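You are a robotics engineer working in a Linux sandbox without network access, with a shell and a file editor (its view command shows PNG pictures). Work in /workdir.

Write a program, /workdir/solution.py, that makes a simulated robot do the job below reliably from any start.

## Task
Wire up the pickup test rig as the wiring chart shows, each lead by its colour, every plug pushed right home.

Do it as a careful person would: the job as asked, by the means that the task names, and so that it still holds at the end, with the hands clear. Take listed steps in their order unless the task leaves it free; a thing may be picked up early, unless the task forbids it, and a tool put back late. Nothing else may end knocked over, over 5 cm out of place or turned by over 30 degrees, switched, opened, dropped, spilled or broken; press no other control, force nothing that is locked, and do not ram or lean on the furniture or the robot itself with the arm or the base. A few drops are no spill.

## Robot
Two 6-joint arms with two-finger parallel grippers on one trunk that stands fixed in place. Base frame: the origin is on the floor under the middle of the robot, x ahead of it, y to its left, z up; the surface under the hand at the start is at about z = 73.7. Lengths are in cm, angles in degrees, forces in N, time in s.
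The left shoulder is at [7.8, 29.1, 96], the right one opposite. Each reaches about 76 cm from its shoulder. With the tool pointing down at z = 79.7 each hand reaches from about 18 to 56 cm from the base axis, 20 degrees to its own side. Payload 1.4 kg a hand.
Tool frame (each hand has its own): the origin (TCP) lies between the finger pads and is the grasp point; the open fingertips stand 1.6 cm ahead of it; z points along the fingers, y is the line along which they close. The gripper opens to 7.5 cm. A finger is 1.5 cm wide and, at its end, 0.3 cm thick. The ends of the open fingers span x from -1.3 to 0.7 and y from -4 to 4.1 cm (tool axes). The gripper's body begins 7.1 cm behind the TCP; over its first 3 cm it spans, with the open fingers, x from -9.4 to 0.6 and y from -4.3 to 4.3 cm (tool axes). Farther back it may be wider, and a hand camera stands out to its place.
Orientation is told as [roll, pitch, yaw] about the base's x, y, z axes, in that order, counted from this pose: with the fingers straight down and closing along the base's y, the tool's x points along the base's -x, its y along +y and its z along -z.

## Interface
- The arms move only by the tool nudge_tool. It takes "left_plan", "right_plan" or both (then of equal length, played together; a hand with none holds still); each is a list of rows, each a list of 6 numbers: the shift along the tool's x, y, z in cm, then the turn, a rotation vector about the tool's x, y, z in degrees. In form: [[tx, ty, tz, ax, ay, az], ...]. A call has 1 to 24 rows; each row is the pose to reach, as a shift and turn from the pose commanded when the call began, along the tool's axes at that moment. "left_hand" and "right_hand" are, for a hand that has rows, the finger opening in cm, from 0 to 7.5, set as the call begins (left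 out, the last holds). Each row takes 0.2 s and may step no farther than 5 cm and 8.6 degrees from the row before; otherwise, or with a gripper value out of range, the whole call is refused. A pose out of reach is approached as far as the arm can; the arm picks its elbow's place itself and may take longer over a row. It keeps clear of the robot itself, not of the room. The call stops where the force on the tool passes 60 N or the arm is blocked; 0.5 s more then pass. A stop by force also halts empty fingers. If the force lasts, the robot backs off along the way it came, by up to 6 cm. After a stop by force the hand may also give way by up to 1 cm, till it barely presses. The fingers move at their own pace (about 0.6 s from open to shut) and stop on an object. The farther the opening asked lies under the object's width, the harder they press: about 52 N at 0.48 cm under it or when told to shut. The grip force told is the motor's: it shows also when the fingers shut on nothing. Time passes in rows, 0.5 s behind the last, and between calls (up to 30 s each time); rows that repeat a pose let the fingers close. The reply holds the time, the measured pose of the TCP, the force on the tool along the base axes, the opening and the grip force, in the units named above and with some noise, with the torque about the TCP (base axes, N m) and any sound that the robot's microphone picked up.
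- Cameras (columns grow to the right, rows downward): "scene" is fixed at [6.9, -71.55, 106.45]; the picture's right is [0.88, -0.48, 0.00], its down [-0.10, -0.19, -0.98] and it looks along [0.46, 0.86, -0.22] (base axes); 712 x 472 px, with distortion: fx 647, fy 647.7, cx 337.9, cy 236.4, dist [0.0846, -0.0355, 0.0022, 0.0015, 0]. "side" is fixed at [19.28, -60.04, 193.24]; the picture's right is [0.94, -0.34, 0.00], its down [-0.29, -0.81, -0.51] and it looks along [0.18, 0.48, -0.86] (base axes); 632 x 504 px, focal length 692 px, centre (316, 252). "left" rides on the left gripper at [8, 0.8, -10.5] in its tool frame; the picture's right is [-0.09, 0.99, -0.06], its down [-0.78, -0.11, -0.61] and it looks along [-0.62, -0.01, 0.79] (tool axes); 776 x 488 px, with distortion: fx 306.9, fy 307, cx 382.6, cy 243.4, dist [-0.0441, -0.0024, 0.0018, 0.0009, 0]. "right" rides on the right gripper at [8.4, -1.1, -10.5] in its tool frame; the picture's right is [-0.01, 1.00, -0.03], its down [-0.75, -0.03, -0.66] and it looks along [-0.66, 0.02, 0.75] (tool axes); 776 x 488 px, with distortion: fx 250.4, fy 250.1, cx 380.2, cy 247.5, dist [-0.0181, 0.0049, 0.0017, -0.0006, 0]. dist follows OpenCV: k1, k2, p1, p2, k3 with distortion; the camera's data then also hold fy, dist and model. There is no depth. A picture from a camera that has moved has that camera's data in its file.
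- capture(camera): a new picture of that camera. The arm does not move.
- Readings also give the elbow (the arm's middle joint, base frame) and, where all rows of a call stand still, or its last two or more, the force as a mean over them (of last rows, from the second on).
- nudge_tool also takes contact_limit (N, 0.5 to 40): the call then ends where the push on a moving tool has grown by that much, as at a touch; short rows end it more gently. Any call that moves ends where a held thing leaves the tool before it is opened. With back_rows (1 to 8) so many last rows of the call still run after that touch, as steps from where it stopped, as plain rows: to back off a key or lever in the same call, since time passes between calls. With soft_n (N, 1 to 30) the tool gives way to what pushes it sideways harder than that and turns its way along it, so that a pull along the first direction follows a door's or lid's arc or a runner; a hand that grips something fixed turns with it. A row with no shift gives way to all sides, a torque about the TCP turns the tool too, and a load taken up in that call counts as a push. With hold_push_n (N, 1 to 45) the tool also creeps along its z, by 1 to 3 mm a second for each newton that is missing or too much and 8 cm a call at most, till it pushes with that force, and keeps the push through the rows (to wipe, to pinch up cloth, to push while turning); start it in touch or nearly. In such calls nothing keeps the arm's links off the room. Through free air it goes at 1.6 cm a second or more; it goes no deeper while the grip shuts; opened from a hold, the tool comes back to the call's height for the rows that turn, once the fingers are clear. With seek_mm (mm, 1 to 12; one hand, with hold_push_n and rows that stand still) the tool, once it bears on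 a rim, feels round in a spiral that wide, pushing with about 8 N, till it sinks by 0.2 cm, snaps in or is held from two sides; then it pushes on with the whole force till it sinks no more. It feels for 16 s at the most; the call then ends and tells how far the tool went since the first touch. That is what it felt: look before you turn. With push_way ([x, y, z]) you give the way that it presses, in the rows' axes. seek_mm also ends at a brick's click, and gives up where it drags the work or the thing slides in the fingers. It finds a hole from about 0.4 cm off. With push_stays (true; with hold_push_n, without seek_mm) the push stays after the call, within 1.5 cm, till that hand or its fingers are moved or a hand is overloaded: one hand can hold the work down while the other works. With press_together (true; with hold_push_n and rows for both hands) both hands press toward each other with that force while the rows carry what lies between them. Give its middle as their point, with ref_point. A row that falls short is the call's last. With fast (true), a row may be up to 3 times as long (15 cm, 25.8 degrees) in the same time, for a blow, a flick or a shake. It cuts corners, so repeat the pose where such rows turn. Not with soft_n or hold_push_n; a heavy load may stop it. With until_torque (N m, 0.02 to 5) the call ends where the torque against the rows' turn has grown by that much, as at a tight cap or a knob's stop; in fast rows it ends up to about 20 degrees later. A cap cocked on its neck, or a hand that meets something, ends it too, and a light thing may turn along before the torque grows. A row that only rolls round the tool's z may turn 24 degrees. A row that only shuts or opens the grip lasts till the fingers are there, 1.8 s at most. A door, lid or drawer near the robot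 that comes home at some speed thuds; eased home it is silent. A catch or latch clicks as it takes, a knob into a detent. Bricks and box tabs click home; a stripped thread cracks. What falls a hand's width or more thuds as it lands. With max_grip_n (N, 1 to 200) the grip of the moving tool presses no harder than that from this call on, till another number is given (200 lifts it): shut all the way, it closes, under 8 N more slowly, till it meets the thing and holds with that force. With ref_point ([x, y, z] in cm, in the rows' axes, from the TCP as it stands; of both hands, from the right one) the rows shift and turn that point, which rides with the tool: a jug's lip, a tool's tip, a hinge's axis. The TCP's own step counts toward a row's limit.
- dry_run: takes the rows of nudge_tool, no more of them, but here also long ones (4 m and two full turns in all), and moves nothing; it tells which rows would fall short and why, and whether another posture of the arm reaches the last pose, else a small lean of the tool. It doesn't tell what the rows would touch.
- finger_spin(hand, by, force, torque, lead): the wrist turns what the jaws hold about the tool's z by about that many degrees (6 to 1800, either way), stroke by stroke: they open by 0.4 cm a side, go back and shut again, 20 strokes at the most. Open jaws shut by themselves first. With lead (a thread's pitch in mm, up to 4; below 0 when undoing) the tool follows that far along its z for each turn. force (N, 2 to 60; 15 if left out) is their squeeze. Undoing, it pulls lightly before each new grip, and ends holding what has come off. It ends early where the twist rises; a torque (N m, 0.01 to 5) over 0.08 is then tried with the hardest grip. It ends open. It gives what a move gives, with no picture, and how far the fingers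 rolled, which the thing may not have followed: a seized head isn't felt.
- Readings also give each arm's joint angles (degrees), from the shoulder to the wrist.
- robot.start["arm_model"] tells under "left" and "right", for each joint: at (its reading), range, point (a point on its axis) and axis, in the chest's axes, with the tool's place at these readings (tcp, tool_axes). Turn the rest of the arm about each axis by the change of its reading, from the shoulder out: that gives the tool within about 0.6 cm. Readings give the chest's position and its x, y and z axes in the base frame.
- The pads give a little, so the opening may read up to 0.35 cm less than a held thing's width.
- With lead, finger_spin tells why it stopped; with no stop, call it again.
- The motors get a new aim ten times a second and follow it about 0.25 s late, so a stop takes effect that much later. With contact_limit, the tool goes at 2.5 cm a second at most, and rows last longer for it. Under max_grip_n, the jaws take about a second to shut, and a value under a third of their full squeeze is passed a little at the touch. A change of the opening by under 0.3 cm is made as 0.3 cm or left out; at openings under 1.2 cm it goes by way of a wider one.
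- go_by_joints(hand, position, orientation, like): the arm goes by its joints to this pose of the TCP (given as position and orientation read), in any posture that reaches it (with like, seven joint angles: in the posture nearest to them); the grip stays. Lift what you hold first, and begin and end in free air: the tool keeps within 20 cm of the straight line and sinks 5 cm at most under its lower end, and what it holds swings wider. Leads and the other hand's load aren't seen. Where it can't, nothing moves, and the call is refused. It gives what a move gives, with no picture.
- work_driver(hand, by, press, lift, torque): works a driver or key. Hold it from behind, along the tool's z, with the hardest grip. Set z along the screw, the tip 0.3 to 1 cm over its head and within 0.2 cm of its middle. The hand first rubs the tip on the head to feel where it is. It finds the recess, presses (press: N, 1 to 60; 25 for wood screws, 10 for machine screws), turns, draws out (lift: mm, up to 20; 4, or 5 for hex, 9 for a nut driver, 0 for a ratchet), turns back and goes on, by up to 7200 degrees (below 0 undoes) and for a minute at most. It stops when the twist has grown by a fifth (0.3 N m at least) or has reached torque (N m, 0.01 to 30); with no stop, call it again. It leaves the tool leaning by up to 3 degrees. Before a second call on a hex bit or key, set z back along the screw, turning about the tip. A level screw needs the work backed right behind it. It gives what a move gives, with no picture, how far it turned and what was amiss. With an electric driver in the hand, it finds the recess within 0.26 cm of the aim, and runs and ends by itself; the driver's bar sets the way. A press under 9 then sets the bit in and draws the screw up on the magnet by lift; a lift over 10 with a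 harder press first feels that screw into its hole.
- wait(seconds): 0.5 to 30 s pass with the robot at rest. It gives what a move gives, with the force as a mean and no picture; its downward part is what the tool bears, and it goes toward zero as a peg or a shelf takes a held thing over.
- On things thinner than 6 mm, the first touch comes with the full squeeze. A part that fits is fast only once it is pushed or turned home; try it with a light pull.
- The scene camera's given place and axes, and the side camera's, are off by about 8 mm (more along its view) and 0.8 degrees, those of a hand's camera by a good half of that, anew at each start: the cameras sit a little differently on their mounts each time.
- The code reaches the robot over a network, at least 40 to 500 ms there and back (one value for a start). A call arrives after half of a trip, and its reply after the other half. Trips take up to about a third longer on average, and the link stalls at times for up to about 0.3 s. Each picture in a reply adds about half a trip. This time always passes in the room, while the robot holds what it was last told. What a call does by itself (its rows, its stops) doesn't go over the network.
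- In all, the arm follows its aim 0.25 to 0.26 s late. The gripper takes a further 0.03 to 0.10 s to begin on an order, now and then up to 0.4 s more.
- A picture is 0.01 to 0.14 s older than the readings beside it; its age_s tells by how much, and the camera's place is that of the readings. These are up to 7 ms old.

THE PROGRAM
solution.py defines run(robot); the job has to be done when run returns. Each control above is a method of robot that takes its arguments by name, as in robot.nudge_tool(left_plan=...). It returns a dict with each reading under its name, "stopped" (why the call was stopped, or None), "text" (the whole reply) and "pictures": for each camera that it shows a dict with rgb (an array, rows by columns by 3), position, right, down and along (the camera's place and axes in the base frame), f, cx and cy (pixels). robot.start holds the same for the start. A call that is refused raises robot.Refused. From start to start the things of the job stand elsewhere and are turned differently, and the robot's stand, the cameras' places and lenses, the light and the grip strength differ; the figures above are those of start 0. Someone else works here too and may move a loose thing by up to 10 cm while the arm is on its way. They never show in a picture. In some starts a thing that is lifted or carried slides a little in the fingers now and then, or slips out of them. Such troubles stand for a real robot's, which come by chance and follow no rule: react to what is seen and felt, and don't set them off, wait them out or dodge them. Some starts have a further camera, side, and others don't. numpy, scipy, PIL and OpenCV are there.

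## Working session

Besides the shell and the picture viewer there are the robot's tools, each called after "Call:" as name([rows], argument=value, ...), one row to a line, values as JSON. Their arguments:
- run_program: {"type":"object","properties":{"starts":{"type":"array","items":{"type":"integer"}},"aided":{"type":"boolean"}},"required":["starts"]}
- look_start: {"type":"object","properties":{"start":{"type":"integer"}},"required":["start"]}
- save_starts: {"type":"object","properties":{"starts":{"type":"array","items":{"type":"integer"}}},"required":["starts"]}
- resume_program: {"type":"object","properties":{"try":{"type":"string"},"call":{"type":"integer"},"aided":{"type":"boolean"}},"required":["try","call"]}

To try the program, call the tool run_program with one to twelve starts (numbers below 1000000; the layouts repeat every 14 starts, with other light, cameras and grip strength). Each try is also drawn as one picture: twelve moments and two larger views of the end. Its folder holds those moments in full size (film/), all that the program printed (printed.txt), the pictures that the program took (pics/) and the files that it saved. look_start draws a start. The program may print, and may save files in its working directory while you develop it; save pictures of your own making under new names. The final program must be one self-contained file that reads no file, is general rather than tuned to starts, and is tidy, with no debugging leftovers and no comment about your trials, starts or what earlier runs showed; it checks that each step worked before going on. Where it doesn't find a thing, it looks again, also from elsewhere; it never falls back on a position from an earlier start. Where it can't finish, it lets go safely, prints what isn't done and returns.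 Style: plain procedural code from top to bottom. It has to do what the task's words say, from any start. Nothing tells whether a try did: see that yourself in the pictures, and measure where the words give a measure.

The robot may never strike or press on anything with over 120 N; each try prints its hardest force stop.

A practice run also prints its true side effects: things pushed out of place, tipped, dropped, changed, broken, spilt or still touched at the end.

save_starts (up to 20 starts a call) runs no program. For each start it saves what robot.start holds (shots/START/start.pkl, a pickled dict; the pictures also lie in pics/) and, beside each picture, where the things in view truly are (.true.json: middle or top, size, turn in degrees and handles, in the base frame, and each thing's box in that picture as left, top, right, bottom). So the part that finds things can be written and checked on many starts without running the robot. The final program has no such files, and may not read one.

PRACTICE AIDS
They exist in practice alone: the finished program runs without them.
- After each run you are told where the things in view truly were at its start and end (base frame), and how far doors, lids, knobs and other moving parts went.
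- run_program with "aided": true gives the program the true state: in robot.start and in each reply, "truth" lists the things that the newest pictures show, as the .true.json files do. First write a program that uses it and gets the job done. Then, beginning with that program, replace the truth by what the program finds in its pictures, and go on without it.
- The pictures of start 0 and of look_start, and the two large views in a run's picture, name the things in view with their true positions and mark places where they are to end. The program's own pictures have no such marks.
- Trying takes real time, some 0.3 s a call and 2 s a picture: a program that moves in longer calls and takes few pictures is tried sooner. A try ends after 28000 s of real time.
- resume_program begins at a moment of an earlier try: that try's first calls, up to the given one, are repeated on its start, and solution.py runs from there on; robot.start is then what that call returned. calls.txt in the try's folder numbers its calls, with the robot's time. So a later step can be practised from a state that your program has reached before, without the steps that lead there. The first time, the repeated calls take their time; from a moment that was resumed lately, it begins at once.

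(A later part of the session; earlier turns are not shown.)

```bash
cd /workdir && cat src/50_*.py
```

```text
# ---------------------------------------------------------------- getting about

def box_distance(points, low, high):
    beyond = np.maximum(np.asarray(low) - points, points - np.asarray(high))
    return np.linalg.norm(np.maximum(beyond, 0), axis=-1) + np.minimum(beyond.max(-1), 0)


def clearance(rig, arm, joints, opening, spared=None):
    """Least gap between the hand with its load and the boxes, the fitted plugs, the chart or the trunk."""
    outline = np.array([[0.5, 0.3, 1.6], [-0.5, 0.3, 1.6]]), np.array([[0.6, 2.9, -5], [-8, 2.6, -6.5]])
    finger = np.linspace(*outline, 6).reshape(-1, 3) + [0, opening / 2, 0]
    half = np.vstack([finger, [[-9.6, 4.3, -7.5], [0.6, 4.3, -7.5]]])
    balls = np.vstack([arm["mount"][:3, 3], arm["wrist"], half, half * [1, -1, 1], *arm["load"]])
    radii = np.r_[2.2, 3.5, np.zeros(len(balls) - 2)]
    local = apply(np.linalg.inv(rig["pose"]) @ true_pose(arm, joints), balls)
    y = dict(zip(SOCKETS, rig["sockets"][:, 1]))
    boxes = [([0, y["PHONES"] - 5, -9], [30, y["BRIDGE"] + 4, 3]), ([1, y["NECK"] - 3, -9], [30, y["BRIDGE"] + 3, 4.6]),
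             ([0, y["PHONES"] - 5, -9], [30, y["INPUT"] + 4, 7]), ([17, -45, -9], [60, 35, 40])]
    boxes += [([-5.5, y[socket] - 0.7, -1.2], [0, y[socket] + 0.7, 0.7]) for socket in rig["plugged"] if socket != spared]
    gaps = [box_distance(local[:, None], *np.swapaxes(boxes, 0, 1)).min(1)]
    balls = apply(forward(arm, joints), balls)
    balls[0, 0] -= 0.8
    balls[len(balls) - len(arm["load"]):, 0] += 2
    gaps.append(box_distance(balls, [-30, -43.5, 0], [TRUNK_FRONT, 43.5, 85.5]))
    gaps.append(np.maximum(np.hypot(balls[:, 0] - 6, np.abs(balls[:, 1]) - 30) - 6.5, balls[:, 2] - 100))
    return min((np.min(gaps, 0) - radii).min(), local[0, 2] + SOCKET_HEIGHT - radii[0])


def in_range(arm, joints, spare=3):
    low, high = arm["limits"]
    return joints[2] > np.radians(22 + spare) and np.minimum(joints - low, high - joints).min() > np.radians(spare)


def reachable(rig, arm, pose, opening, spare=3, gap=0.4):
    joints = joints_for(arm, pose)
    return in_range(arm, joints, spare) and clearance(rig, arm, joints, opening) > gap


def robot_agrees(arm, waypoints):
    stops = [arm["aim"], *waypoints]
    path = [joints for a, b in zip(stops, stops[1:]) for joints in np.linspace(a, b, 1 + 24 // len(waypoints))[1:]]
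    try:
        reply = arm["robot"].dry_run(**{arm["name"] + "_plan": rows_between(arm, arm["aim"], path)})
    except arm["robot"].Refused:
        return False
    if "fall short" in reply["text"]: print("  DRY", reply["text"][:300])  #D
    return "fall short" not in reply["text"]


def raised(rig, arm, joints, height):
    pose = true_pose(arm, joints)
    return joints_for(arm, shifted(pose, UP * max(rig["bench"] + height - apply(pose, TOE)[2], 0)))


def routes(rig, arm, goal, opening):
    """Lists of waypoints to a goal that keep the hand clear, the most direct first."""
    middle = (arm["aim"] + goal) / 2
    over = arm["base"] * [1, 1, 0] + heading(middle[0]) * 27 + UP * (rig["bench"] + CARRY + 3)
    detour = joints_for(arm, hand_pose(over, middle[0] - middle[5], 0, TOE))
    least = min(0.8, *(clearance(rig, arm, joints, opening) for joints in (arm["aim"], goal))) - 0.1
    for height, via in ((CARRY, []), (CARRY + 4, []), (CARRY, [detour]), (CARRY + 9, []), (0, []), (0, [detour])):
        stops = [arm["aim"], raised(rig, arm, arm["aim"], height), *via, raised(rig, arm, goal, height), goal]
        level = [raised(rig, arm, joints, height) for a, b in zip(stops[1:-2], stops[2:-1]) for joints in np.linspace(a, b, 4)[:-1]]
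        stops = [stops[0], *level, *stops[-2:]]
        path = [joints for a, b in zip(stops, stops[1:]) for joints in np.linspace(a, b, 5)[1:]]
        if all(in_range(arm, joints, 0) for joints in stops[1:]) and all(
                clearance(rig, arm, joints, opening) > least for joints in path):
            yield stops[1:]


def park(rig, arm):
    if not arm["parked"]:
        rest = hand_pose(np.array([24, 46 * arm["side"], rig["bench"] + 24]), 0.5 * arm["side"])
        arm["parked"] = go_to(rig, arm, rest)
    return arm["parked"]


def go_to(rig, arm, pose, opening=None):
    """Take the hand to a pose by a clear way; with a lead in it, in short stages that feel the cord's pull."""
    goal = joints_for(arm, pose)
    if not in_range(arm, goal, 0):
        return False
    if arm["adrift"]:
        settle(arm)
    if opening is not None and opening < arm["opening"] - 1:
        set_fingers(arm, opening)
    for route in routes(rig, arm, goal, max(opening or 0, arm["opening"])):
        if robot_agrees(arm, route):
            pace = {"stride": 2.2, "rows": 3} if arm["load"] else {}
            return move(arm, route + [goal], opening, **pace)
    print("  NO ROUTE", arm["name"], pose[:3, 3])  #D
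    return False


def travel(rig, arm, pose, opening=None):
    park(rig, arm["other"])
    return go_to(rig, arm, pose, opening)


def set_fingers(arm, opening):
    return move(arm, [arm["aim"]] * 4, opening, pressing=True)


def line(arm, pose, shift, count):
    return [joints_for(arm, shifted(pose, np.asarray(shift) * part)) for part in np.linspace(0, 1, count + 1)[1:]]


def rise(arm, height, opening=None):
    return move(arm, line(arm, true_pose(arm, arm["aim"]), UP * height, 4), opening)


# ---------------------------------------------------------------- looking round

def note_bench(rig, flat):
    """Enter in the bench map what a flattened picture shows from fairly straight above."""
    row, column = ((flat["grid"][0, 0, :2] - MAP_CORNER) / CELL).round().astype(int)
    window = rig["clutter"][row:row + len(flat["seen"]), column:column + len(flat["seen"])]
    fresh = flat["seen"] & (flat["sights"][..., 2] < -0.6)
    if window.shape == fresh.shape:
        window[fresh] = (sum(flat["maps"].values()) > 0.5)[fresh]


def view_of(rig, arm, spot, distance=14, turn=0.0):
    """Picture of a spot on the bench from as straight above as the arm allows."""
    place = np.r_[spot[:2], rig["bench"]]
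    outward = np.arctan2(*(place - arm["base"])[1::-1])
    for tilt in (-15, -25, -5, 5, 15, 25):
        pose = hand_pose(place, outward / 2 + turn, tilt, (-1.5, 0, distance))
        if reachable(rig, arm, pose, 7.5, gap=1.0) and travel(rig, arm, pose, 7.5):
            return look(arm)
    return None


def nearest_arm(rig, place):
    return min(rig["arms"], key=lambda arm: np.linalg.norm(place[:2] - arm["base"][:2]))


def scan(rig, flat, colours):
    """Bring the bench map up to date from a flattened picture, and give the plugs that lie in it."""
    note_bench(rig, flat)
    plugs = [dict(plug, flat=flat) for colour in colours for plug in find_plugs(flat, colour)]
    for plug in plugs: DEBUG("seen", plug)  #D
    return plugs


def find_rig(rig, arm, views):
    """Look for the row of sockets from well back, and from elsewhere where it isn't seen."""
    for y, height, tilt in ((14, 16, 38), (6, 19, 36), (24, 17, 40), (10, 15, 30)):
        pose = hand_pose(np.array([32, y * arm["side"], rig["bench"] + height]), 0, tilt)
        if travel(rig, arm, pose, 7.5):
            view = look(arm)
            if find_sockets(view, rig, 10 if views else 35) >= 6:
                calibrate(rig, views + [view])
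                print("rig look", arm["name"], len(view["holes"]), view["misfit"], rig["fit"][:4])  #D
                if view["misfit"] < 2:
                    views.append(view)
                    return True
    return False


def socket_view(rig, arm, pose, views):
    if not (reachable(rig, arm, pose, 1.2, gap=1.5) and travel(rig, arm, pose, 1.2)):
        return None
    view = look(arm)
    if not find_sockets(view, rig, 3):
        return None
    calibrate(rig, views + [view])
    print("  view", len(view["holes"]), round(view["misfit"], 2), end="")  #D
    if view["misfit"] > 2:
        calibrate(rig, views)
        return None
    views.append(view)
    return view


def survey(rig, arm, views):
    """See the bench and the rig with one hand's camera, and learn that arm's errors on the way."""
    side, overviews = arm["side"], []
    for x, y in ((22, 12), (22, 38), (32, 30), (32, 12), (26, 24), (28, 44)):
        view = view_of(rig, arm, np.array([x, side * y]), 17)
        overviews += [view] if view else []
        if len(overviews) >= 4 and calibrate_mount(arm, overviews):
            break
    else:
        return False
    if not find_rig(rig, arm, views):
        return False
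    middle = np.clip(apply(np.linalg.inv(rig["pose"]), arm["base"])[1] - 10 * side, -24, 20)
    for x, y, z, yaw, tilt in ((-13, 12, 8, -35, 28), (-10, 8, 3, -60, 35), (-18, 0, 2, 0, 35), (-7, 0, 3, 0, 5),
                               (-10, -8, 3, 60, 35), (-13, -12, 6, 30, 15)):
        place = apply(rig["pose"], [x, middle + y * side, z])
        socket_view(rig, arm, hand_pose(place, rig["yaw"] + np.radians(yaw * side), tilt), views)
    for socket in [socket for socket in SOCKETS if any(socket in row for row in WIRING)][::-side]:
        if socket not in rig["faces"] and (side < 0 or nearest_arm(rig, socket_place(rig, socket)) is arm):
            for *shift, tilt in ((-4, 0, 4, 45), (-5, 0, 5, 35), (-8, 2, 5, 35), (-8, -2, 5, 35)):
                pose = hand_pose(socket_place(rig, socket, shift), rig["yaw"], tilt, TOE)
                view = socket_view(rig, arm, pose, views)
                if view:
                    learn_face(rig, socket, view)
                    rig["faces"][socket]["arm"] = arm
                    break
    plugs = [dict(plug, flat=None) for view in overviews for plug in scan(rig, flatten(view, rig), PLUGS)]
    rig["loose"] = distinct(rig["loose"] + plugs)
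    return True


def follow_cord(rig, plug):
    """Pieces of a lying plug's cord, with a second look from where they end while none can be reached."""
    back = PLUGS[plug["colour"]]["half"] + BOOT_LENGTH
    pieces = trace_cord(plug["flat"], dict(plug, place=along_plug(plug, -back), behind=back))
    if pieces and max(piece["place"][0] for piece in pieces) < TRUNK_FRONT + 7:
        view = view_of(rig, nearest_arm(rig, pieces[-1]["place"]), pieces[-1]["place"] + [9, 0, 0])
        pieces += trace_cord(flatten(view, rig), pieces[-1]) if view else []
    return pieces


def earlier_steps(rig, plug):
    """The steps that were tried on a plug where it lies now, and so did not move it."""
    return [step for step in rig["steps"] if step["colour"] == plug["colour"]
            and np.linalg.norm(step["place"] - plug["place"]) < 1]


def fallen_end(rig, flat, colour):
    """Where a cord runs off the bench's front edge, told as a list of one plug that is out of sight."""
    grid, own = flat["grid"], flat["maps"][colour] * flat["seen"]
    brink = (np.abs(grid[..., 0] - TRUNK_FRONT - 3.5) < 0.3) & (outside(rig, grid) < 12)
    for place in grid[brink & (flat["sights"][..., 2] < -0.7) & (own > 0.6)][::5]:
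        for yaw in np.radians([180, 135, -135]):
            end = {"colour": colour, "place": place, "yaw": yaw, "behind": 0, "flat": flat, "score": 0}
            inward = [piece for piece in trace_cord(flat, end) if outside(rig, piece["place"]) < -1]
            end["place"] = along_plug(end, PLUGS[colour]["half"] + BOOT_LENGTH)
            if len(inward) > 4 and len(earlier_steps(rig, end)) < 3:
                return [end]
    return []


def search(rig, colour, count, turn):
    """Look for the loose plugs of a colour, first where they were last seen, then all over the bench."""
    last = [plug["place"] for plug in rig["loose"] if plug["colour"] == colour][:count]
    hint = last[0] if last else socket_place(rig, "C", (-15, 0, 0))
    sweep = [apply(rig["pose"], [x, y, 0]) for x in (-9, -25) for y in range(-48, 50, 16)]
    spots = last + sorted(sweep, key=lambda spot: np.linalg.norm(spot - hint))
    found, doubts, fallen = [], [], []
    while spots and len(found) < count:
        spot = spots.pop(0)
        view = view_of(rig, nearest_arm(rig, spot), np.maximum(spot[:2], [19, -99]), turn=turn)
        if view is None:
            continue
        flat = flatten(view, rig)
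        fallen = fallen or fallen_end(rig, flat, colour)
        for plug in scan(rig, flat, [colour]):
            sure = plug["score"] > 0.5 and np.linalg.norm((plug["place"] - flat["eye"])[:2]) < 18
            if len(earlier_steps(rig, plug)) > (7 if sure else 1):
                continue
            if sure:
                found = distinct(found + [plug])
            elif not any(np.linalg.norm(plug["place"] - other["place"]) < 1.5 for other in found):
                if not any(np.linalg.norm(plug["place"] - other["place"]) < 3 for other in doubts):
                    spots.insert(0, plug["place"])
                doubts.append(plug)
        if found and len(spots) <= len(sweep):
            break
    likely, possible = ([plug for plug in distinct(doubts) if plug["score"] > least] for least in (0.5, 0.25))
    found = (found or likely or fallen or possible)[:count]
    rig["loose"] = found + [plug for plug in rig["loose"] if plug["colour"] != colour]
    return found
```

```bash
cd /workdir && cat src/60_*.py src/65_*.py
```

```text
# ---------------------------------------------------------------- taking hold of plugs

def make_grip(colour, kind, tilt, reverse=0, roll=0):
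    """A grip of one of three kinds: on a plug to "insert" it or to "shift" it, or on its cord to "drag" it."""
    radius = CORD_RADIUS if kind == "drag" else PLUGS[colour]["radius"]
    return {"kind": kind, "tilt": tilt, "reversed": reverse, "roll": roll, "radius": radius, "aside": 0.0,
            "along": PLUGS[colour]["hold"] if kind == "insert" else 0.0, "opening": 2 * radius + 1.4}


def grip_pose(rig, plug, grip, height=0.0):
    """Tool pose for a grip on a lying plug, the fingertips drawn back from the bench by a height."""
    yaw, roll = plug["yaw"] + np.pi * grip["reversed"], np.radians(grip["roll"])
    place = along_plug(plug, grip["along"]) + heading(plug["yaw"] + np.pi / 2) * grip["aside"]
    place[2] = rig["bench"] + grip["opening"] / 2 * abs(np.sin(roll))
    toe = TOE * [np.clip(grip["tilt"] / 15, -1, 1), 0, 1]
    return hand_pose(place + spin(heading(yaw) * roll) @ UP * height, yaw, grip["tilt"], toe, grip["roll"])


def grip_possible(rig, arm, plug, grip, spare=3):
    return (reachable(rig, arm, grip_pose(rig, plug, grip), grip["opening"], spare, spare / 8)
            and reachable(rig, arm, grip_pose(rig, plug, grip, HOVER), LOOK_OPENING, spare, spare / 8))


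def fit_fingers(plug, grip):
    """Ways for the fingers to go down beside a plug or a piece of cord, those with least in their way first."""
    flat, shape, radius = plug["flat"], PLUGS[plug["colour"]], grip["radius"]
    aside, along = np.meshgrid(np.arange(-3, 3.01, CELL), np.arange(-4, 5.01, CELL))
    axis = heading(plug["yaw"])
    cells = cells_of(flat, plug["place"] + along[..., None] * axis + aside[..., None] * np.cross(UP, axis))
    sights, origin = unit(sample(flat["sights"], cells) + 1e-9), plug["place"] - flat["eye"]
    itself = cover(sights, origin, axis, -shape["half"] - 0.2, shape["half"] + 0.2, radius + 0.2, 0.05)
    itself += cover(sights, origin, axis, -9, shape["half"] + shape["pin"] + 0.2, 0.5, 0.05)
    others = sample(sum(flat["maps"][colour] for colour in PLUGS) * flat["seen"], cells)
    others = ramp(others, 0.4, 0.8) * (itself == 0) * CELL ** 2
    across = others[(np.abs(aside) < radius + 0.5) & (along > -shape["half"] - 0.5)
                    & (along < shape["half"] + shape["pin"])].sum()
    choices = []
    for slide in np.linspace(-1.2, 1.2, 7) if grip["kind"] == "shift" else [0.0]:
        strip = others * (np.abs(along - grip["along"] - slide) < 1.0)
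        sides = [min((strip[(side * aside > 0) & (side * aside < gap + 0.1)].sum()
                      + 0.3 * strip[np.abs(side * aside - gap - 0.3) < 0.2].sum()
                      + 0.1 * (radius + 0.7 - gap), gap)
                     for gap in radius + np.array([0.7, 0.55, 0.4, 0.3])) for side in (1, -1)]
        (left_cost, left), (right_cost, right) = sides
        choices.append(dict(grip, along=grip["along"] + slide, aside=(left - right) / 2, opening=left + right,
                            crowding=left_cost + right_cost + across + 0.05 * abs(slide)))
    return sorted(choices, key=lambda choice: choice["crowding"])


def touch_down(rig, arm, plug, grip):
    """Lower the fingertips from just above a grip until the bench stops them."""
    def joints_at(height):
        return joints_for(arm, grip_pose(rig, plug, grip, height))

    if not move(arm, dither(joints_at(2.2)), grip["opening"]):
        return False
    descent = joints_at(0) - joints_at(2.2)
    lead = arm["aim"] - arm["joints"] + np.abs(DEAD_BAND) * np.clip(descent / np.radians(0.4), -1, 1)
    if not move(arm, [joints_at(height) + lead for height in np.linspace(1.8, 0.4, 5)], pressing=True):
        return False
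    for depth in np.arange(0.1, 2.2, 0.5):
        before = true_pose(arm, arm["joints"])[2, 3]
        if not move(arm, [joints_at(-depth) + lead], stride=0.3, pressing=True):
            return False
        print("    down %.1f" % depth, true_pose(arm, arm["joints"])[:3, 3] - grip_pose(rig, plug, grip)[:3, 3], arm["force"])  #D
        if arm["force"][2] > 12 or (depth > 0.5 and before - true_pose(arm, arm["joints"])[2, 3] < 0.22):
            return True
    return False


def holding(arm, grip):
    return arm["opening"] > 2 * grip["radius"] - 0.4


def let_go(arm, opening=0.0):
    arm["load"] = []
    set_fingers(arm, min(max(opening, arm["opening"] + 1.0), 7.5))
    rise(arm, HOVER)


def look_closer(rig, arm, plug, grip):
    """The plug as it is seen from just above a grip on it, or None where it is no longer there."""
    for _ in range(3):
        expected = plug["place"]
        seen = [other for other in scan(rig, flatten(look(arm), rig), [plug["colour"]])
                if other["score"] > 0.2 and abs(wrap(other["yaw"] - plug["yaw"])) < 0.6]
        plug = min(seen, key=lambda other: np.linalg.norm(other["place"] - expected), default=None)
        if plug is None or np.linalg.norm(plug["place"] - expected) > 3:
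            break
        if np.linalg.norm(plug["place"] - expected) < 1.2:
            return plug
        if not hover(rig, arm, plug, grip):
            break
    print("  lost at hover")  #D
    return None


def hover(rig, arm, plug, grip):
    return travel(rig, arm, grip_pose(rig, plug, grip, HOVER), LOOK_OPENING)


def pick(rig, arm, plug, grip, slack):
    """From a hover, shut the fingers on a plug or cord, with at most slack cm of anything else between them.
    Gives the grip as it was made, or None."""
    plug = plug if grip["kind"] == "drag" else look_closer(rig, arm, plug, grip)
    grip = plug and next((fit for fit in fit_fingers(plug, grip) if grip_possible(rig, arm, plug, fit, 0.1)), None)
    if grip is None:
        return None
    DEBUG("grip", grip, plug, arm)  #D
    if touch_down(rig, arm, plug, grip) and set_fingers(arm, 0):
        print("  width", arm["opening"])  #D
        if holding(arm, grip) and arm["opening"] < 2 * grip["radius"] + slack:
            shape = PLUGS[plug["colour"]]
            tip = along_plug(plug, shape["half"] + shape["pin"])
            arm["load"] = [apply(np.linalg.inv(true_pose(arm, arm["joints"])), tip)]
            return dict(grip, aside=0.0, plug=plug)
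    let_go(arm, grip["opening"])
    return None


def gather_slack(rig, arm):
    """Draw the held lead up and away from the rig, so that its slack comes clear of the finished leads."""
    pose = true_pose(arm, arm["aim"])
    shift = [min(TRUNK_FRONT + 9 - pose[0, 3], 0), 0, rig["bench"] + 24 - pose[2, 3]]
    low, high = arm["limits"]
    go_to(rig, arm, true_pose(arm, np.clip(joints_for(arm, shifted(pose, shift)), low + 0.1, high - 0.1)))
    print("  gathered", arm["opening"], arm["force"])  #D


def set_down(rig, arm):
    """Lower the hand to the bench, straight down or as much nearer the robot as keeps it off the rig."""
    if arm["adrift"]:
        settle(arm)
    here = true_pose(arm, arm["aim"])
    lowest = min(apply(here, finger_corners(side, arm["opening"]))[:, 2].min() for side in (1, -1))
    for back in (0, 3, -3, 6):
        descent = line(arm, here, [-back, 0, rig["bench"] - 0.3 - lowest], 8)
        if all(in_range(arm, joints, 0) and clearance(rig, arm, joints, arm["opening"]) > -0.5 for joints in descent):
            move(arm, descent, stride=0.8, rows=8)
            return


def lay_down(rig, arm, spot, grip):
    """Carry what is held to a spot, set it on the bench and let go; short of the spot where the way is barred."""
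    above = shifted(grip_pose(rig, spot, dict(grip, opening=arm["opening"])), UP * HOVER)
    far = spot["colour"] in LONG_LEADS and np.linalg.norm(spot["place"] - grip["plug"]["place"]) > 20
    if (far and grip["kind"] == "shift") or not travel(rig, arm, above):
        if holding(arm, grip):
            gather_slack(rig, arm)
            travel(rig, arm, above)
    print("  carried", arm["opening"], arm["force"])  #D
    if holding(arm, grip):
        set_down(rig, arm)
    let_go(arm)


# ---------------------------------------------------------------- planning

def clutter_map(rig, width):
    return cv2.blur(rig["clutter"], (round(width / CELL),) * 2)


def map_value(field, places):
    return sample(field, np.atleast_2d((places[..., :2] - MAP_CORNER) / CELL)[..., ::-1])


def can_insert_from(rig, arm, plug, spare=3):
    """Whether a lying plug can be taken in the tilted grip, in which the camera skims the bench."""
    grip = make_grip(plug["colour"], "insert", PLUG_TILT)
    camera = (grip_pose(rig, plug, grip) @ arm["mount"])[:3, 3]
    return map_value(rig["bulky"], camera)[0] < 0.5 and grip_possible(rig, arm, plug, grip, spare)


def resting_spots(rig, plug, socket, anchor):
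    """Places and headings at which to lay a plug on its way to a socket, the best first."""
    shape, goal = PLUGS[plug["colour"]], socket_place(rig, socket, (-14, 0, 0))
    x, y, yaw = (values.ravel() for values in np.meshgrid(
        np.arange(23, 52, 1.5), np.arange(-45, 52, 1.5), np.radians(np.arange(-165, 181, 15))))
    places, ways = np.stack([x, y, np.full_like(x, plug["place"][2])], -1), heading(yaw)
    body = places[:, None] + ways[:, None] * np.linspace(-shape["half"] - 2, shape["half"] + shape["pin"], 6)[:, None]
    cost = 150 * map_value(clutter_map(rig, 4), body).mean(1) + 40 * map_value(clutter_map(rig, 7), body).mean(1)
    cost += 0.3 * np.linalg.norm(places - goal, axis=1) + 1.5 * np.abs(yaw) + 1.5 * np.abs(wrap(yaw - plug["yaw"]))
    cost -= 0.6 * np.clip(((places - plug["place"]) * ways).sum(1), -8, 8)
    cost += sum(8.0 * (np.linalg.norm(places - step["goal"], axis=1) < 5) for step in rig["steps"][-3:])
    allowed = (outside(rig, body).max(1) < 0) & (apply(np.linalg.inv(rig["pose"]), body)[..., 0].max(1) < -7)
    allowed &= np.linalg.norm(places - plug["place"], axis=1) > 3
    if anchor:
        root = socket_place(rig, anchor, (-4, 0, 0))
        span = np.linalg.norm(socket_place(rig, anchor) - socket_place(rig, socket))
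        allowed &= np.linalg.norm(body[:, 0] - root, axis=1) < max(20, span + 5, np.linalg.norm(plug["place"] - root) - 8)
    order = [index for index in np.argsort(cost) if allowed[index]]
    return [{"colour": plug["colour"], "place": places[index], "yaw": yaw[index], "cost": cost[index], "score": 1}
            for index in order]


def plain_grips(rig, arm, plug, kind):
    """For each way round, the most upright grip that an arm can make on something that lies on the bench."""
    for reverse in (0, 1):
        grips = (make_grip(plug["colour"], kind, tilt, reverse, roll)
                 for roll in ((0, 20, -20) if kind == "shift" else (0,)) for tilt in (0, 15, -15, 25, -28))
        grip = next((grip for grip in grips if grip_possible(rig, arm, plug, grip)), None)
        if grip:
            yield grip, 0.15 * abs(grip["tilt"]) + 0.5 * abs(grip["roll"]) + 30 * fit_fingers(plug, grip)[0]["crowding"]


def insert_steps(rig, plug, sockets):
    grip = make_grip(plug["colour"], "insert", PLUG_TILT)
    crowding = fit_fingers(plug, grip)[0]["crowding"]
    print("  room %.2f" % crowding)  #D
    for socket in sockets:
        arm = rig["faces"][socket]["arm"]
        if can_insert_from(rig, arm, plug):
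            cost = 0.2 * np.linalg.norm(plug["place"] - socket_place(rig, socket)) + 20 * crowding
            yield {"cost": cost + 80 * ramp(crowding, 0.15, 0.3), "arm": arm, "grip": grip, "at": plug, "socket": socket}


def shift_steps(rig, plug, server, spots):
    """Ways to lay a plug where the arm that serves its socket can take it better."""
    for arm in rig["arms"]:
        for grip, cost in plain_grips(rig, arm, plug, "shift"):
            step, cost = {"arm": arm, "grip": grip, "at": plug}, cost + 20 + 3 * (arm is not server)
            stopgap = True
            for spot in spots[:8000]:
                if "ready" not in spot:
                    spot["ready"] = can_insert_from(rig, server, spot, 12)
                if (spot["ready"] or stopgap) and grip_possible(rig, arm, spot, grip, 5):
                    if spot["ready"]:
                        yield dict(step, spot=spot, cost=cost + spot["cost"])
                        break
                    if any(grip_possible(rig, server, spot, dict(grip, tilt=0, roll=0, reversed=way), 10) for way in (0, 1)):
                        yield dict(step, spot=spot, cost=cost + spot["cost"] + 30)
                        stopgap = False


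def drag_steps(rig, plug, spots):
    """Ways to pull a plug into the open by its cord."""
    least = 7
    if not plug["score"]:
        least, spots = 13, [spot for spot in spots if spot["place"][0] > plug["place"][0] + 12]
    backward = [spot for spot in spots if least < np.linalg.norm(plug["place"] - spot["place"]) < least + 7
                and unit(plug["place"] - spot["place"]) @ heading(spot["yaw"]) > 0.97]
    for piece in follow_cord(rig, plug)[1::2]:
        for arm in rig["arms"]:
            for grip, cost in plain_grips(rig, arm, piece, "drag"):
                ends = (dict(spot, place=along_plug(spot, -piece["behind"]), rest=spot["place"]) for spot in backward)
                end = next((end for end in ends if grip_possible(rig, arm, end, grip, 10)), None)
                if end:
                    cost += 50 + piece["behind"] + end["cost"]
                    yield {"cost": cost, "arm": arm, "grip": grip, "at": piece, "spot": end}


def next_steps(rig, plugs, sockets, anchor, moves):
    """The possible next steps for a lead's loose ends, the best first. What has failed before counts as worse,
    and so does stirring the lead while its other end lies at the bench's edge."""
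    def ranked(plug, steps):
        nearest = min(other["place"][0] for other in plugs)
        risk = 70 * (1 - ramp(nearest - TRUNK_FRONT, 4.5, 7)) * (plug["place"][0] > nearest + 1)
        for step in steps:
            key = [step["grip"]["kind"], step["arm"]["name"], step["grip"]["reversed"]]
            failures = sum((past["key"][0] == key[0]) + (past["key"] == key) for past in earlier_steps(rig, plug))
            cost = step["cost"] + risk + 15 * failures + 12 * moves * ("spot" in step)
            yield dict(step, plug=plug, key=key, cost=cost)

    rig["bulky"] = cv2.dilate((clutter_map(rig, 3) > 0.75).astype(np.float32), np.ones((round(9 / CELL),) * 2))
    steps = [step for plug in plugs if plug["score"] for step in ranked(plug, insert_steps(rig, plug, sockets))]
    for plug in [] if any(step["cost"] < 20 for step in steps) else plugs:
        socket = min(sockets, key=lambda socket: np.linalg.norm(plug["place"] - socket_place(rig, socket)))
        spots = resting_spots(rig, plug, socket, anchor)
        if plug["score"]:
            steps += ranked(plug, shift_steps(rig, plug, rig["faces"][socket]["arm"], spots))
        if not any(step["cost"] < 50 + 12 * moves and "spot" in step for step in steps):
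            steps += ranked(plug, drag_steps(rig, plug, spots))
    return sorted(steps, key=lambda step: step["cost"])



# ---------------------------------------------------------------- a plug in the fingers
# A pin frame lies at the tip of a held plug, x along the pin and z up; it is told in the tool's frame.

def rim_steps(views, pin, back, lifts, radius, angles):
    """Change of log colour outward across a circle round the plug's axis, for each view, lift and angle."""
    arm = views[0]["arm"]
    spokes = np.stack([0 * angles, np.sin(np.radians(angles)), np.cos(np.radians(angles))], -1)
    centres = np.array([[[-back, aside, lift] for lift in lifts] for aside in (-0.05, 0, 0.05)])[:, :, None]
    inner, outer = (project(arm, arm["mount"], apply(pin, centres + spokes * (radius + step))) for step in (-0.06, 0.06))
    pictures = [np.log(cv2.GaussianBlur(view["rgb"].astype(np.float32), (0, 0), 0.6) + 12) for view in views]
    return np.array([sample(picture, outer) - sample(picture, inner) for picture in pictures])


def edge_strength(steps, colour):
    """How clearly a rim parts a plug's colour from what is behind it, in arcs of four samples."""
    steps = steps.reshape(*steps.shape[:-2], -1, 4, 3).mean(-2)
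    light = steps.mean(-1)
    tint = steps - light[..., None]
    if colour == "white":
        strength = 2 * np.linalg.norm(tint, axis=-1) + 0.7 * np.abs(light)
    else:
        strength = np.maximum(-2 * tint @ unit(np.array(TINTS[colour])) + 0.4 * np.abs(light), 0)
    return np.sqrt(np.tanh(strength / 0.5).mean(-1)).mean(0) ** 2


def see_pin(views, colour, pin):
    """Correct the pin frame of a plug that was taken to lie flat by where its barrel's two ends are seen."""
    shape = PLUGS[colour]
    radius, front, back = shape["radius"], shape["pin"], shape["pin"] + 2 * shape["half"]
    lifts = np.arange(-1.1, 1.1, 0.015)
    for stage in range(3):
        rear = edge_strength(rim_steps(views, pin, back, lifts, radius, np.linspace(50, 310, 32)), colour)
        boot = rim_steps(views, pin, back, lifts, BOOT_RADIUS, np.linspace(-90, 90, 16)).max(-1)
        rear = (rear + np.tanh(boot / 0.5).mean((0, -1))).max(0)
        shoulders = rim_steps(views, pin, front, lifts, radius - 0.05, np.r_[-50:-10:10, 20:60:10])
        nose = edge_strength(shoulders, colour).max(0)
        rear_lift, nose_lift = lifts[rear.argmax()], lifts[np.argmax(nose - 0.5 * np.abs(lifts))]
        turn = spin([0, np.arctan2(rear_lift - nose_lift, back - front), 0])
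        pin = pin @ frame(turn, [-front, 0, nose_lift]) @ frame(np.eye(3), [front, 0, 0])
        if stage == 0:
            # A raised rear end made the plug seem to lie farther ahead than it did.
            sight = unit((apply(pin, [-front, 0, 0]) - views[0]["arm"]["mount"][:3, 3]) * [1, 0, 1])
            pin = shifted(pin, -sight * np.clip(1.3 * (rear_lift - nose_lift), 0, 0.7))
    views[-1]["sure"] = (round(float(rear.max()), 2), round(float(nose.max()), 2))  #D
    return pin
```

```bash
cd /workdir && cat src/70_*.py
```

```text
def pin_frame(arm, grip):
    """Pin frame of a plug just gripped, taking it to lie flat on the bench."""
    up = unit(true_pose(arm, arm["joints"])[2, :3] * [1, 0, 1])
    ahead = np.cross([0, 1, 0], up)
    return frame(np.array([ahead, [0, 1, 0], up]).T, TOE + up * grip["radius"] + ahead * ((arm["load"][0] - TOE) @ ahead))


def pin_pose(rig, socket, pin, shift):
    """Tool pose that holds the pin square to the rig, its tip at a shift from the socket's mouth."""
    return frame(rig["pose"][:3, :3], socket_place(rig, socket, shift)) @ np.linalg.inv(pin)


def pin_seen(rig, socket, pin, view):
    """Where the pin's tip is from the socket's mouth, by a picture.
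    Where the picture doesn't tell, the joints do, less the error that they showed last."""
    arm, camera = view["arm"], locate_camera(rig, socket, view)
    if camera is not None:
        seen = camera @ np.linalg.inv(arm["mount"]) @ pin
        arm["error"] = (seen - np.linalg.inv(rig["pose"]) @ true_pose(arm, view["joints"]) @ pin)[:3, 3]
    DEBUG("tip", rig, socket, pin_felt(rig, arm, socket, pin), view, pin, camera is None)  #D
    return pin_felt(rig, arm, socket, pin)


def pin_felt(rig, arm, socket, pin):
    """Where the pin's tip is from the socket's mouth, by the joints."""
    tip = (np.linalg.inv(rig["pose"]) @ true_pose(arm, arm["joints"]) @ pin)[:3, 3]
    return tip + arm["error"] - rig["sockets"][SOCKETS.index(socket)]


# ---------------------------------------------------------------- plugging in

def bend_per_newton(rig, arm, pose):
    """How far the soft joints give for each newton that they push squarely at the rig."""
    joints = joints_for(arm, pose)
    levers = np.array([true_pose(arm, joints + step)[:3, 3] - pose[:3, 3] for step in np.eye(6) * 1e-4]) / 1e-2
    return levers @ rig["pose"][:3, 0] / STIFFNESS


def strength(rig, arm, pose):
    """The hardest push at the rig that the joints can hold in a pose."""
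    joints, bend = joints_for(arm, pose), bend_per_newton(rig, arm, pose)
    return max((force for force in range(MAX_PUSH + 1)
                if np.abs(bend).max() * force < MAX_BEND and in_range(arm, joints + bend * force, 1)), default=0)


def press(rig, arm, socket, pin, aim, depths, forces, count):
    """Go from one depth and push to another, the aim running ahead of the hand by what the joints give."""
    poses = [pin_pose(rig, socket, pin, aim + [depth, 0, 0]) for depth in np.linspace(*depths, count + 1)]
    path = [joints_for(arm, pose) + bend_per_newton(rig, arm, pose) * force
            for pose, force in zip(poses, np.linspace(*forces, count + 1))]
    return move(arm, path[1:], pressing=True)


def show_poses(rig, arm, socket, pin):
    """Three poses that lead up to a socket, the plug dipped less in each."""
    for choices in (((0.6, 6.5), (0.45, 8.5), (0.3, 10.5)), ((0.3, 4), (0.15, 6), (0, 6.5)), ((0, STANDOFF + RUN_UP),)):
        poses = [pin_pose(rig, socket, pin @ frame(spin([0, -dip, 0]), np.zeros(3)), (-back, 0, 0)) for dip, back in choices]
        yield next((pose for pose in poses if in_range(arm, joints_for(arm, shifted(pose, UP * 2)), 1)), poses[-1])


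def show_plug(rig, arm, socket, grip, pin):
    """Bring the held plug before a socket, seeing it against three backgrounds on the way. Gives the pictures."""
    views = []
    for pose in show_poses(rig, arm, socket, pin):
        arrived = move(arm, [joints_for(arm, pose)] * 2) if views else travel(rig, arm, pose)
        if not (arrived and holding(arm, grip)):
            print("NOTE no show", len(views))  #D
            return None
        views.append(look(arm))
    return views


def line_up(rig, arm, socket, pin, target):
    """Bring the pin to just before the socket, always by the same run-up, so that friction repeats itself.
    Gives the shift that has to be added to the arm's aim here, or None."""
    aim = np.r_[0, target] - arm["error"]
    for attempt in range(5):
        start = pin_pose(rig, socket, pin, aim + [-STANDOFF - RUN_UP, 0, 0])
        if not move(arm, dither(joints_for(arm, start)) + line(arm, start, rig["pose"][:3, 0] * RUN_UP, 10)):
            return None
        miss = pin_seen(rig, socket, pin, look(arm)) - [-STANDOFF, *target]
        if attempt == 4 or np.linalg.norm(miss[1:]) < 0.06 + 0.02 * attempt:
            return aim - miss * [1, 0, 0]
        aim = aim - miss * (1 if attempt < 2 else 0.6)


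def is_caught(rig, arm, socket, pin, place):
    """Whether a pin that was pushed at a socket is held from both sides."""
    sways = []
    for aside in (1.3, -1.3, 0):
        move(arm, [joints_for(arm, pin_pose(rig, socket, pin, place + [0, aside, 0]))], stride=0.5, pressing=True)
        sways.append(pin_felt(rig, arm, socket, pin)[1])
    print("    sway %.2f" % np.ptp(sways))  #D
    return np.ptp(sways) < 1.1


def enter(rig, arm, socket, length, pin, aim):
    """Push the lined-up pin lightly at the socket. Where it doesn't go in, draw it back and give False."""
    limit = min(ENTRY_PUSH, strength(rig, arm, pin_pose(rig, socket, pin, aim)))
    depth, force, snaps = 0.5, 0.0, arm["snaps"]
    fine = press(rig, arm, socket, pin, aim, (-STANDOFF, depth), (0, 0), 9)
    while fine:
        reached = pin_felt(rig, arm, socket, pin)[0] - FLEX * force
        DEBUG("push", rig, socket, force, reached, pin_felt(rig, arm, socket, pin), arm)  #D
        if force >= limit or (force > 11 and reached < 0.25):
            press(rig, arm, socket, pin, aim, (depth, reached), (force, 0), 6)
            if arm["snaps"] > snaps or (reached > 0.4 * length and is_caught(rig, arm, socket, pin, aim + [reached, 0, 0])):
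                return True
            if reached <= 0.4 * length: is_caught(rig, arm, socket, pin, aim + [reached, 0, 0])  #D
            break
        further = np.clip(reached + 0.6, depth, length)
        harder = min(force + (1.5 if further > depth + 0.25 else 3.5), limit)
        fine = press(rig, arm, socket, pin, aim, (depth, further), (force, harder), 4)
        depth, force = further, harder
    move(arm, line(arm, true_pose(arm, arm["aim"]), -rig["pose"][:3, 0] * 2.5, 6), pressing=True)
    print("    back", pin_felt(rig, arm, socket, pin))  #D
    if pin_felt(rig, arm, socket, pin)[0] < -0.4:
        return False
    move(arm, [arm["joints"]], pressing=True)
    return True


def insert(rig, arm, socket, grip):
    """Carry the plug just gripped to a socket and leave it standing in it, or else put it back where it lay."""
    colour, flat_pin = grip["plug"]["colour"], pin_frame(arm, grip)
    arm["error"] = np.zeros(3)
    DEBUG("held", colour)  #D
    for target in SEARCH_PATTERN:
        views = show_plug(rig, arm, socket, grip, flat_pin)
        if views is None:
            break
        pin = see_pin(views, colour, flat_pin)
        DEBUG("pin", rig, socket, views, flat_pin, pin)  #D
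        for view in views[1:]:
            pin_seen(rig, socket, pin, view)
        aim = line_up(rig, arm, socket, pin, target)
        if aim is not None and holding(arm, grip) and enter(rig, arm, socket, PLUGS[colour]["pin"], pin, aim):
            arm["load"], rig["plugged"][socket] = [], colour
            set_fingers(arm, PASS_OPENING)
            move(arm, line(arm, true_pose(arm, arm["aim"]), UP * 4 - rig["pose"][:3, 0] * 1.5, 5))
            return
    if holding(arm, grip):
        lay_down(rig, arm, grip["plug"], grip)
    arm["load"] = []


def plug_gap(rig, socket):
    """By how much the plug in a socket is seen to be short of home; None where three looks show no plug in it."""
    arm, colour, looked = rig["faces"][socket]["arm"], rig["plugged"][socket], False
    for *shift, tilt in ((-3.8, 0, 5, 20), (-3, 1, 5, 8), (-4.5, -1, 6, 25)):
        if travel(rig, arm, hand_pose(socket_place(rig, socket, shift), rig["yaw"], tilt, TOE), PASS_OPENING):
            view, looked = look(arm), True
            note_bench(rig, flatten(view, rig))
            gap = see_gap(rig, socket, view)
            DEBUG("gap", rig, socket, colour, gap, view)  #D
            if gap is not None:
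                return gap
    return None if looked else rig["gaps"].get(socket, 0.3 * PLUGS[colour]["pin"])


def see_gap(rig, socket, view):
    """By how much a picture shows the plug in a socket to be short of home; None where it shows no plug there."""
    arm, colour = view["arm"], rig["plugged"][socket]
    shape, mouth = PLUGS[colour], rig["sockets"][SOCKETS.index(socket)]
    camera = locate_camera(rig, socket, view)
    camera = np.linalg.inv(rig["pose"]) @ camera_of(view) if camera is None else camera
    y, x = np.meshgrid(np.arange(-1.6, 1.6, 0.06), np.arange(-9, 1.5, 0.06))
    grid = mouth + np.stack([x, y, 0 * x], -1)
    maps = colour_maps(sample(view["rgb"], project(arm, camera, grid)), arm["bench_colour"])
    own, dark = maps[colour], maps["dark"]
    sights, axis, fits = unit(grid - camera[:3, 3]), np.array([1.0, 0, 0]), []
    for gap in np.arange(-0.3, 0.8 * shape["pin"], 0.04):
        for aside in (-0.2, 0, 0.2):
            origin = mouth + [-gap - shape["half"], aside, 0] - camera[:3, 3]
            cord, boot, barrel, _ = draw_plug(sights, origin, axis, shape, 0.08)
            behind = cover(sights, origin, axis, -shape["half"] - BOOT_LENGTH, 0, shape["radius"], 0.08)
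            behind *= np.maximum(1 - barrel - cord, 0)
            rear = barrel * (x < -gap - 2 * shape["half"] + 1.3)
            score = np.average(own - dark, weights=rear) - np.average(own, weights=behind) + np.average(dark, weights=boot)
            fits.append((score, gap, np.average(own, weights=barrel)))
    score, gap, share = max(fits)
    view["score"] = (score, share)  #D
    return gap if score > 0.7 and share > 0.15 else None


def strong_holds(rig, arm, socket, depth):
    """Pin frames for gripping a plug that stands in a socket, each with its hardest push, the best first.
    The flatter the hand lies behind the plug, and the more it leans aside, the less the wrist has to bear."""
    shape, holds = PLUGS[rig["plugged"][socket]], []
    held = np.array([shape["hold"] - shape["half"] - shape["pin"], 0, 0])
    for tilt in (45, 52, 57, 61):
        for roll in (0, 20, -20, 35, -35, 45, -45, 55, -55):
            pin = np.linalg.inv(hand_pose(held, 0, tilt, (0, 0, 0.5), roll))
            away = spin(np.radians([roll, 0, 0])) @ [-1.5, 0, 3.5]
            poses = [pin_pose(rig, socket, pin, shift) for shift in (away + [depth, 0, 0], [depth, 0, 0], [shape["pin"], 0, 0])]
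            stops = [joints_for(arm, pose) for pose in poses]
            if all(in_range(arm, joints, 1) and clearance(rig, arm, joints, PASS_OPENING, socket) > 0.3 for joints in stops):
                force = strength(rig, arm, poses[-1])
                holds.append({"pin": pin, "away": away, "force": force, "worth": force - 0.1 * abs(roll)})
                holds[-1]["tag"] = (tilt, roll, force)  #D
    return sorted(holds, key=lambda hold: -hold["worth"])


def push_home(rig, socket, gap, choice):
    """Grip the plug that stands in a socket and push harder and harder until it snaps home.
    In any but the first choice of hold, rock it as well."""
    arm, length = rig["faces"][socket]["arm"], PLUGS[rig["plugged"][socket]]["pin"]
    seat = np.array([length - gap, 0, 0])
    holds = strong_holds(rig, arm, socket, seat[0])
    hold = next((hold for hold in holds[choice:] + holds[:choice]
                 if travel(rig, arm, pin_pose(rig, socket, hold["pin"], seat + hold["away"]), PASS_OPENING)), None)
    if hold is None or not move(arm, dither(arm["aim"])):
        return
    print("  hold", hold["tag"])  #D
    pin, away = hold["pin"], hold["away"]
    arm["error"] = np.zeros(3)
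    aim = seat + away - pin_seen(rig, socket, pin, look(arm))
    start = pin_pose(rig, socket, pin, aim + seat + away)
    if move(arm, line(arm, start, -rig["pose"][:3, :3] @ away, 7)) and set_fingers(arm, 0) and arm["opening"] > 0.6:
        snaps, force = arm["snaps"], 12
        DEBUG("push", rig, socket, 0, 0, pin_felt(rig, arm, socket, pin), arm)  #D
        fine = press(rig, arm, socket, pin, aim, (seat[0], length), (0, force), 5)
        limit = hold["force"]
        while fine and force < limit:
            if arm["snaps"] > snaps:
                limit = min(limit, force + 3)
            harder = min(force + 3, limit)
            rocking = spin([force / 1.5, 0, 0]) @ UP * (choice > 0 and harder < limit - 6)
            fine, force = press(rig, arm, socket, pin, aim + rocking, (length, length), (force, harder), 2), harder
            DEBUG("push", rig, socket, force, 0, pin_felt(rig, arm, socket, pin), arm)  #D
        if fine:
            press(rig, arm, socket, pin, aim, (length, length), (force, 0), 8)
    set_fingers(arm, PASS_OPENING)
    move(arm, line(arm, true_pose(arm, arm["aim"]), rig["pose"][:3, :3] @ away, 5))


def secure(rig, socket, snaps):
    """See how a plug stands in its socket, and push it until it is heard and seen to be home."""
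    arm = rig["faces"][socket]["arm"]
    for attempt in range(4):
        gap = rig["gaps"][socket] = plug_gap(rig, socket)
        if gap is None:
            colour = rig["plugged"].pop(socket)
            rig["loose"].insert(0, {"colour": colour, "place": socket_place(rig, socket, (-6, 0, 0)), "yaw": 0, "score": 1})
            del rig["gaps"][socket]
            break
        if gap < (0.18 if arm["snaps"] > snaps or socket in rig["home"] else 0.02 if attempt else -1):
            rig["home"].add(socket)
            return
        if attempt < 3:
            push_home(rig, socket, gap, 2 * attempt)
    rig["home"].discard(socket)


# ---------------------------------------------------------------- the job

def first_feasible(rig, steps):
    """Bring a hand over the first of the steps that it can get to, and give that step."""
    for step in steps[:5]:
        DEBUG("plan", step)  #D
        plug = step["plug"]
        rig["steps"].append({"colour": plug["colour"], "place": plug["place"], "key": step["key"],
                             "goal": step.get("spot", plug)["place"]})
        if hover(rig, step["arm"], step["at"], step["grip"]):
            return step
    return None


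def take_step(rig, step):
    """Pick a lead up as planned, and shift it or plug it in. Tells whether it was picked up."""
    arm, plug = step["arm"], step["plug"]
    slack = 0.08 if "socket" in step or len(earlier_steps(rig, plug)) < 3 else 2
    grip = pick(rig, arm, step["at"], step["grip"], slack)
    if grip is None:
        return False
    snaps = arm["snaps"]
    if "spot" in step:
        lay_down(rig, arm, step["spot"], grip)
    else:
        insert(rig, arm, step["socket"], grip)
    rig["loose"] = [other for other in rig["loose"] if other is not plug]
    if step.get("socket") in rig["plugged"]:
        secure(rig, step["socket"], snaps)
    else:
        place = step["spot"]["rest"] if grip["kind"] == "drag" else true_pose(arm, arm["joints"])[:3, 3]
        rig["loose"].insert(0, dict(plug, place=place))
    return True


def wire_lead(rig, colour, ends):
    moves, rig["steps"] = 0, []
    for attempt in range(16):
        sockets = [socket for socket in ends if socket not in rig["plugged"]]
        if not sockets:
            return
        anchor = next((socket for socket in ends if socket in rig["plugged"]), None)
        DEBUG("step", rig, colour, attempt)  #D
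        plugs = search(rig, colour, len(sockets), 0.0) or search(rig, colour, len(sockets), 0.7)
        steps = next_steps(rig, plugs, sockets, anchor, moves)
        if not steps:
            print("  no plan", len(plugs))  #D
            return
        step = first_feasible(rig, steps)
        if step and take_step(rig, step):
            moves = 0 if "socket" in step else moves + 1


def wire_rig(rig):
    """Wire the leads, the short ones first so that none is caught under a long one.
    Then look every plug over, and go round again for what is amiss."""
    for _ in range(3):
        for colour, *ends in WIRING:
            if all(socket in rig["faces"] for socket in ends):
                wire_lead(rig, colour, ends)
        DEBUG("step", rig, "check", 0)  #D
        for socket in sorted(rig["plugged"], key=SOCKETS.index, reverse=True):
            secure(rig, socket, rig["faces"][socket]["arm"]["snaps"])
        if len(rig["home"]) == 2 * len(WIRING):
            return


def run(robot):
    left, right = make_arm(robot, "left"), make_arm(robot, "right")
    left["other"], right["other"] = right, left
    guess = np.array([50, 0, BENCH_GUESS + SOCKET_HEIGHT])
    rig = {"arms": [left, right], "pose": frame(np.eye(3), guess), "yaw": 0.0, "bench": BENCH_GUESS,
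           "sockets": socket_places(SOCKET_GAPS), "fit": np.r_[guess, np.zeros(12)],
           "clutter": np.full(MAP_SIZE, 0.1, np.float32),
           "faces": {}, "loose": [], "steps": [], "plugged": {}, "gaps": {}, "home": set()}
    views = []
    if RESUME: rig = DEBUG("resume", robot)  #D
    if RESUME or all(survey(rig, arm, views) for arm in rig["arms"]):
        wire_rig(rig)
    for arm in rig["arms"]:
        park(rig, arm)
    DEBUG("end", rig)  #D
    missing = [f"{colour} plug in {socket}" for colour, *ends in WIRING for socket in ends if socket not in rig["home"]]
    print("Not done: " + ", ".join(missing) if missing else "All ten plugs are home.")
```

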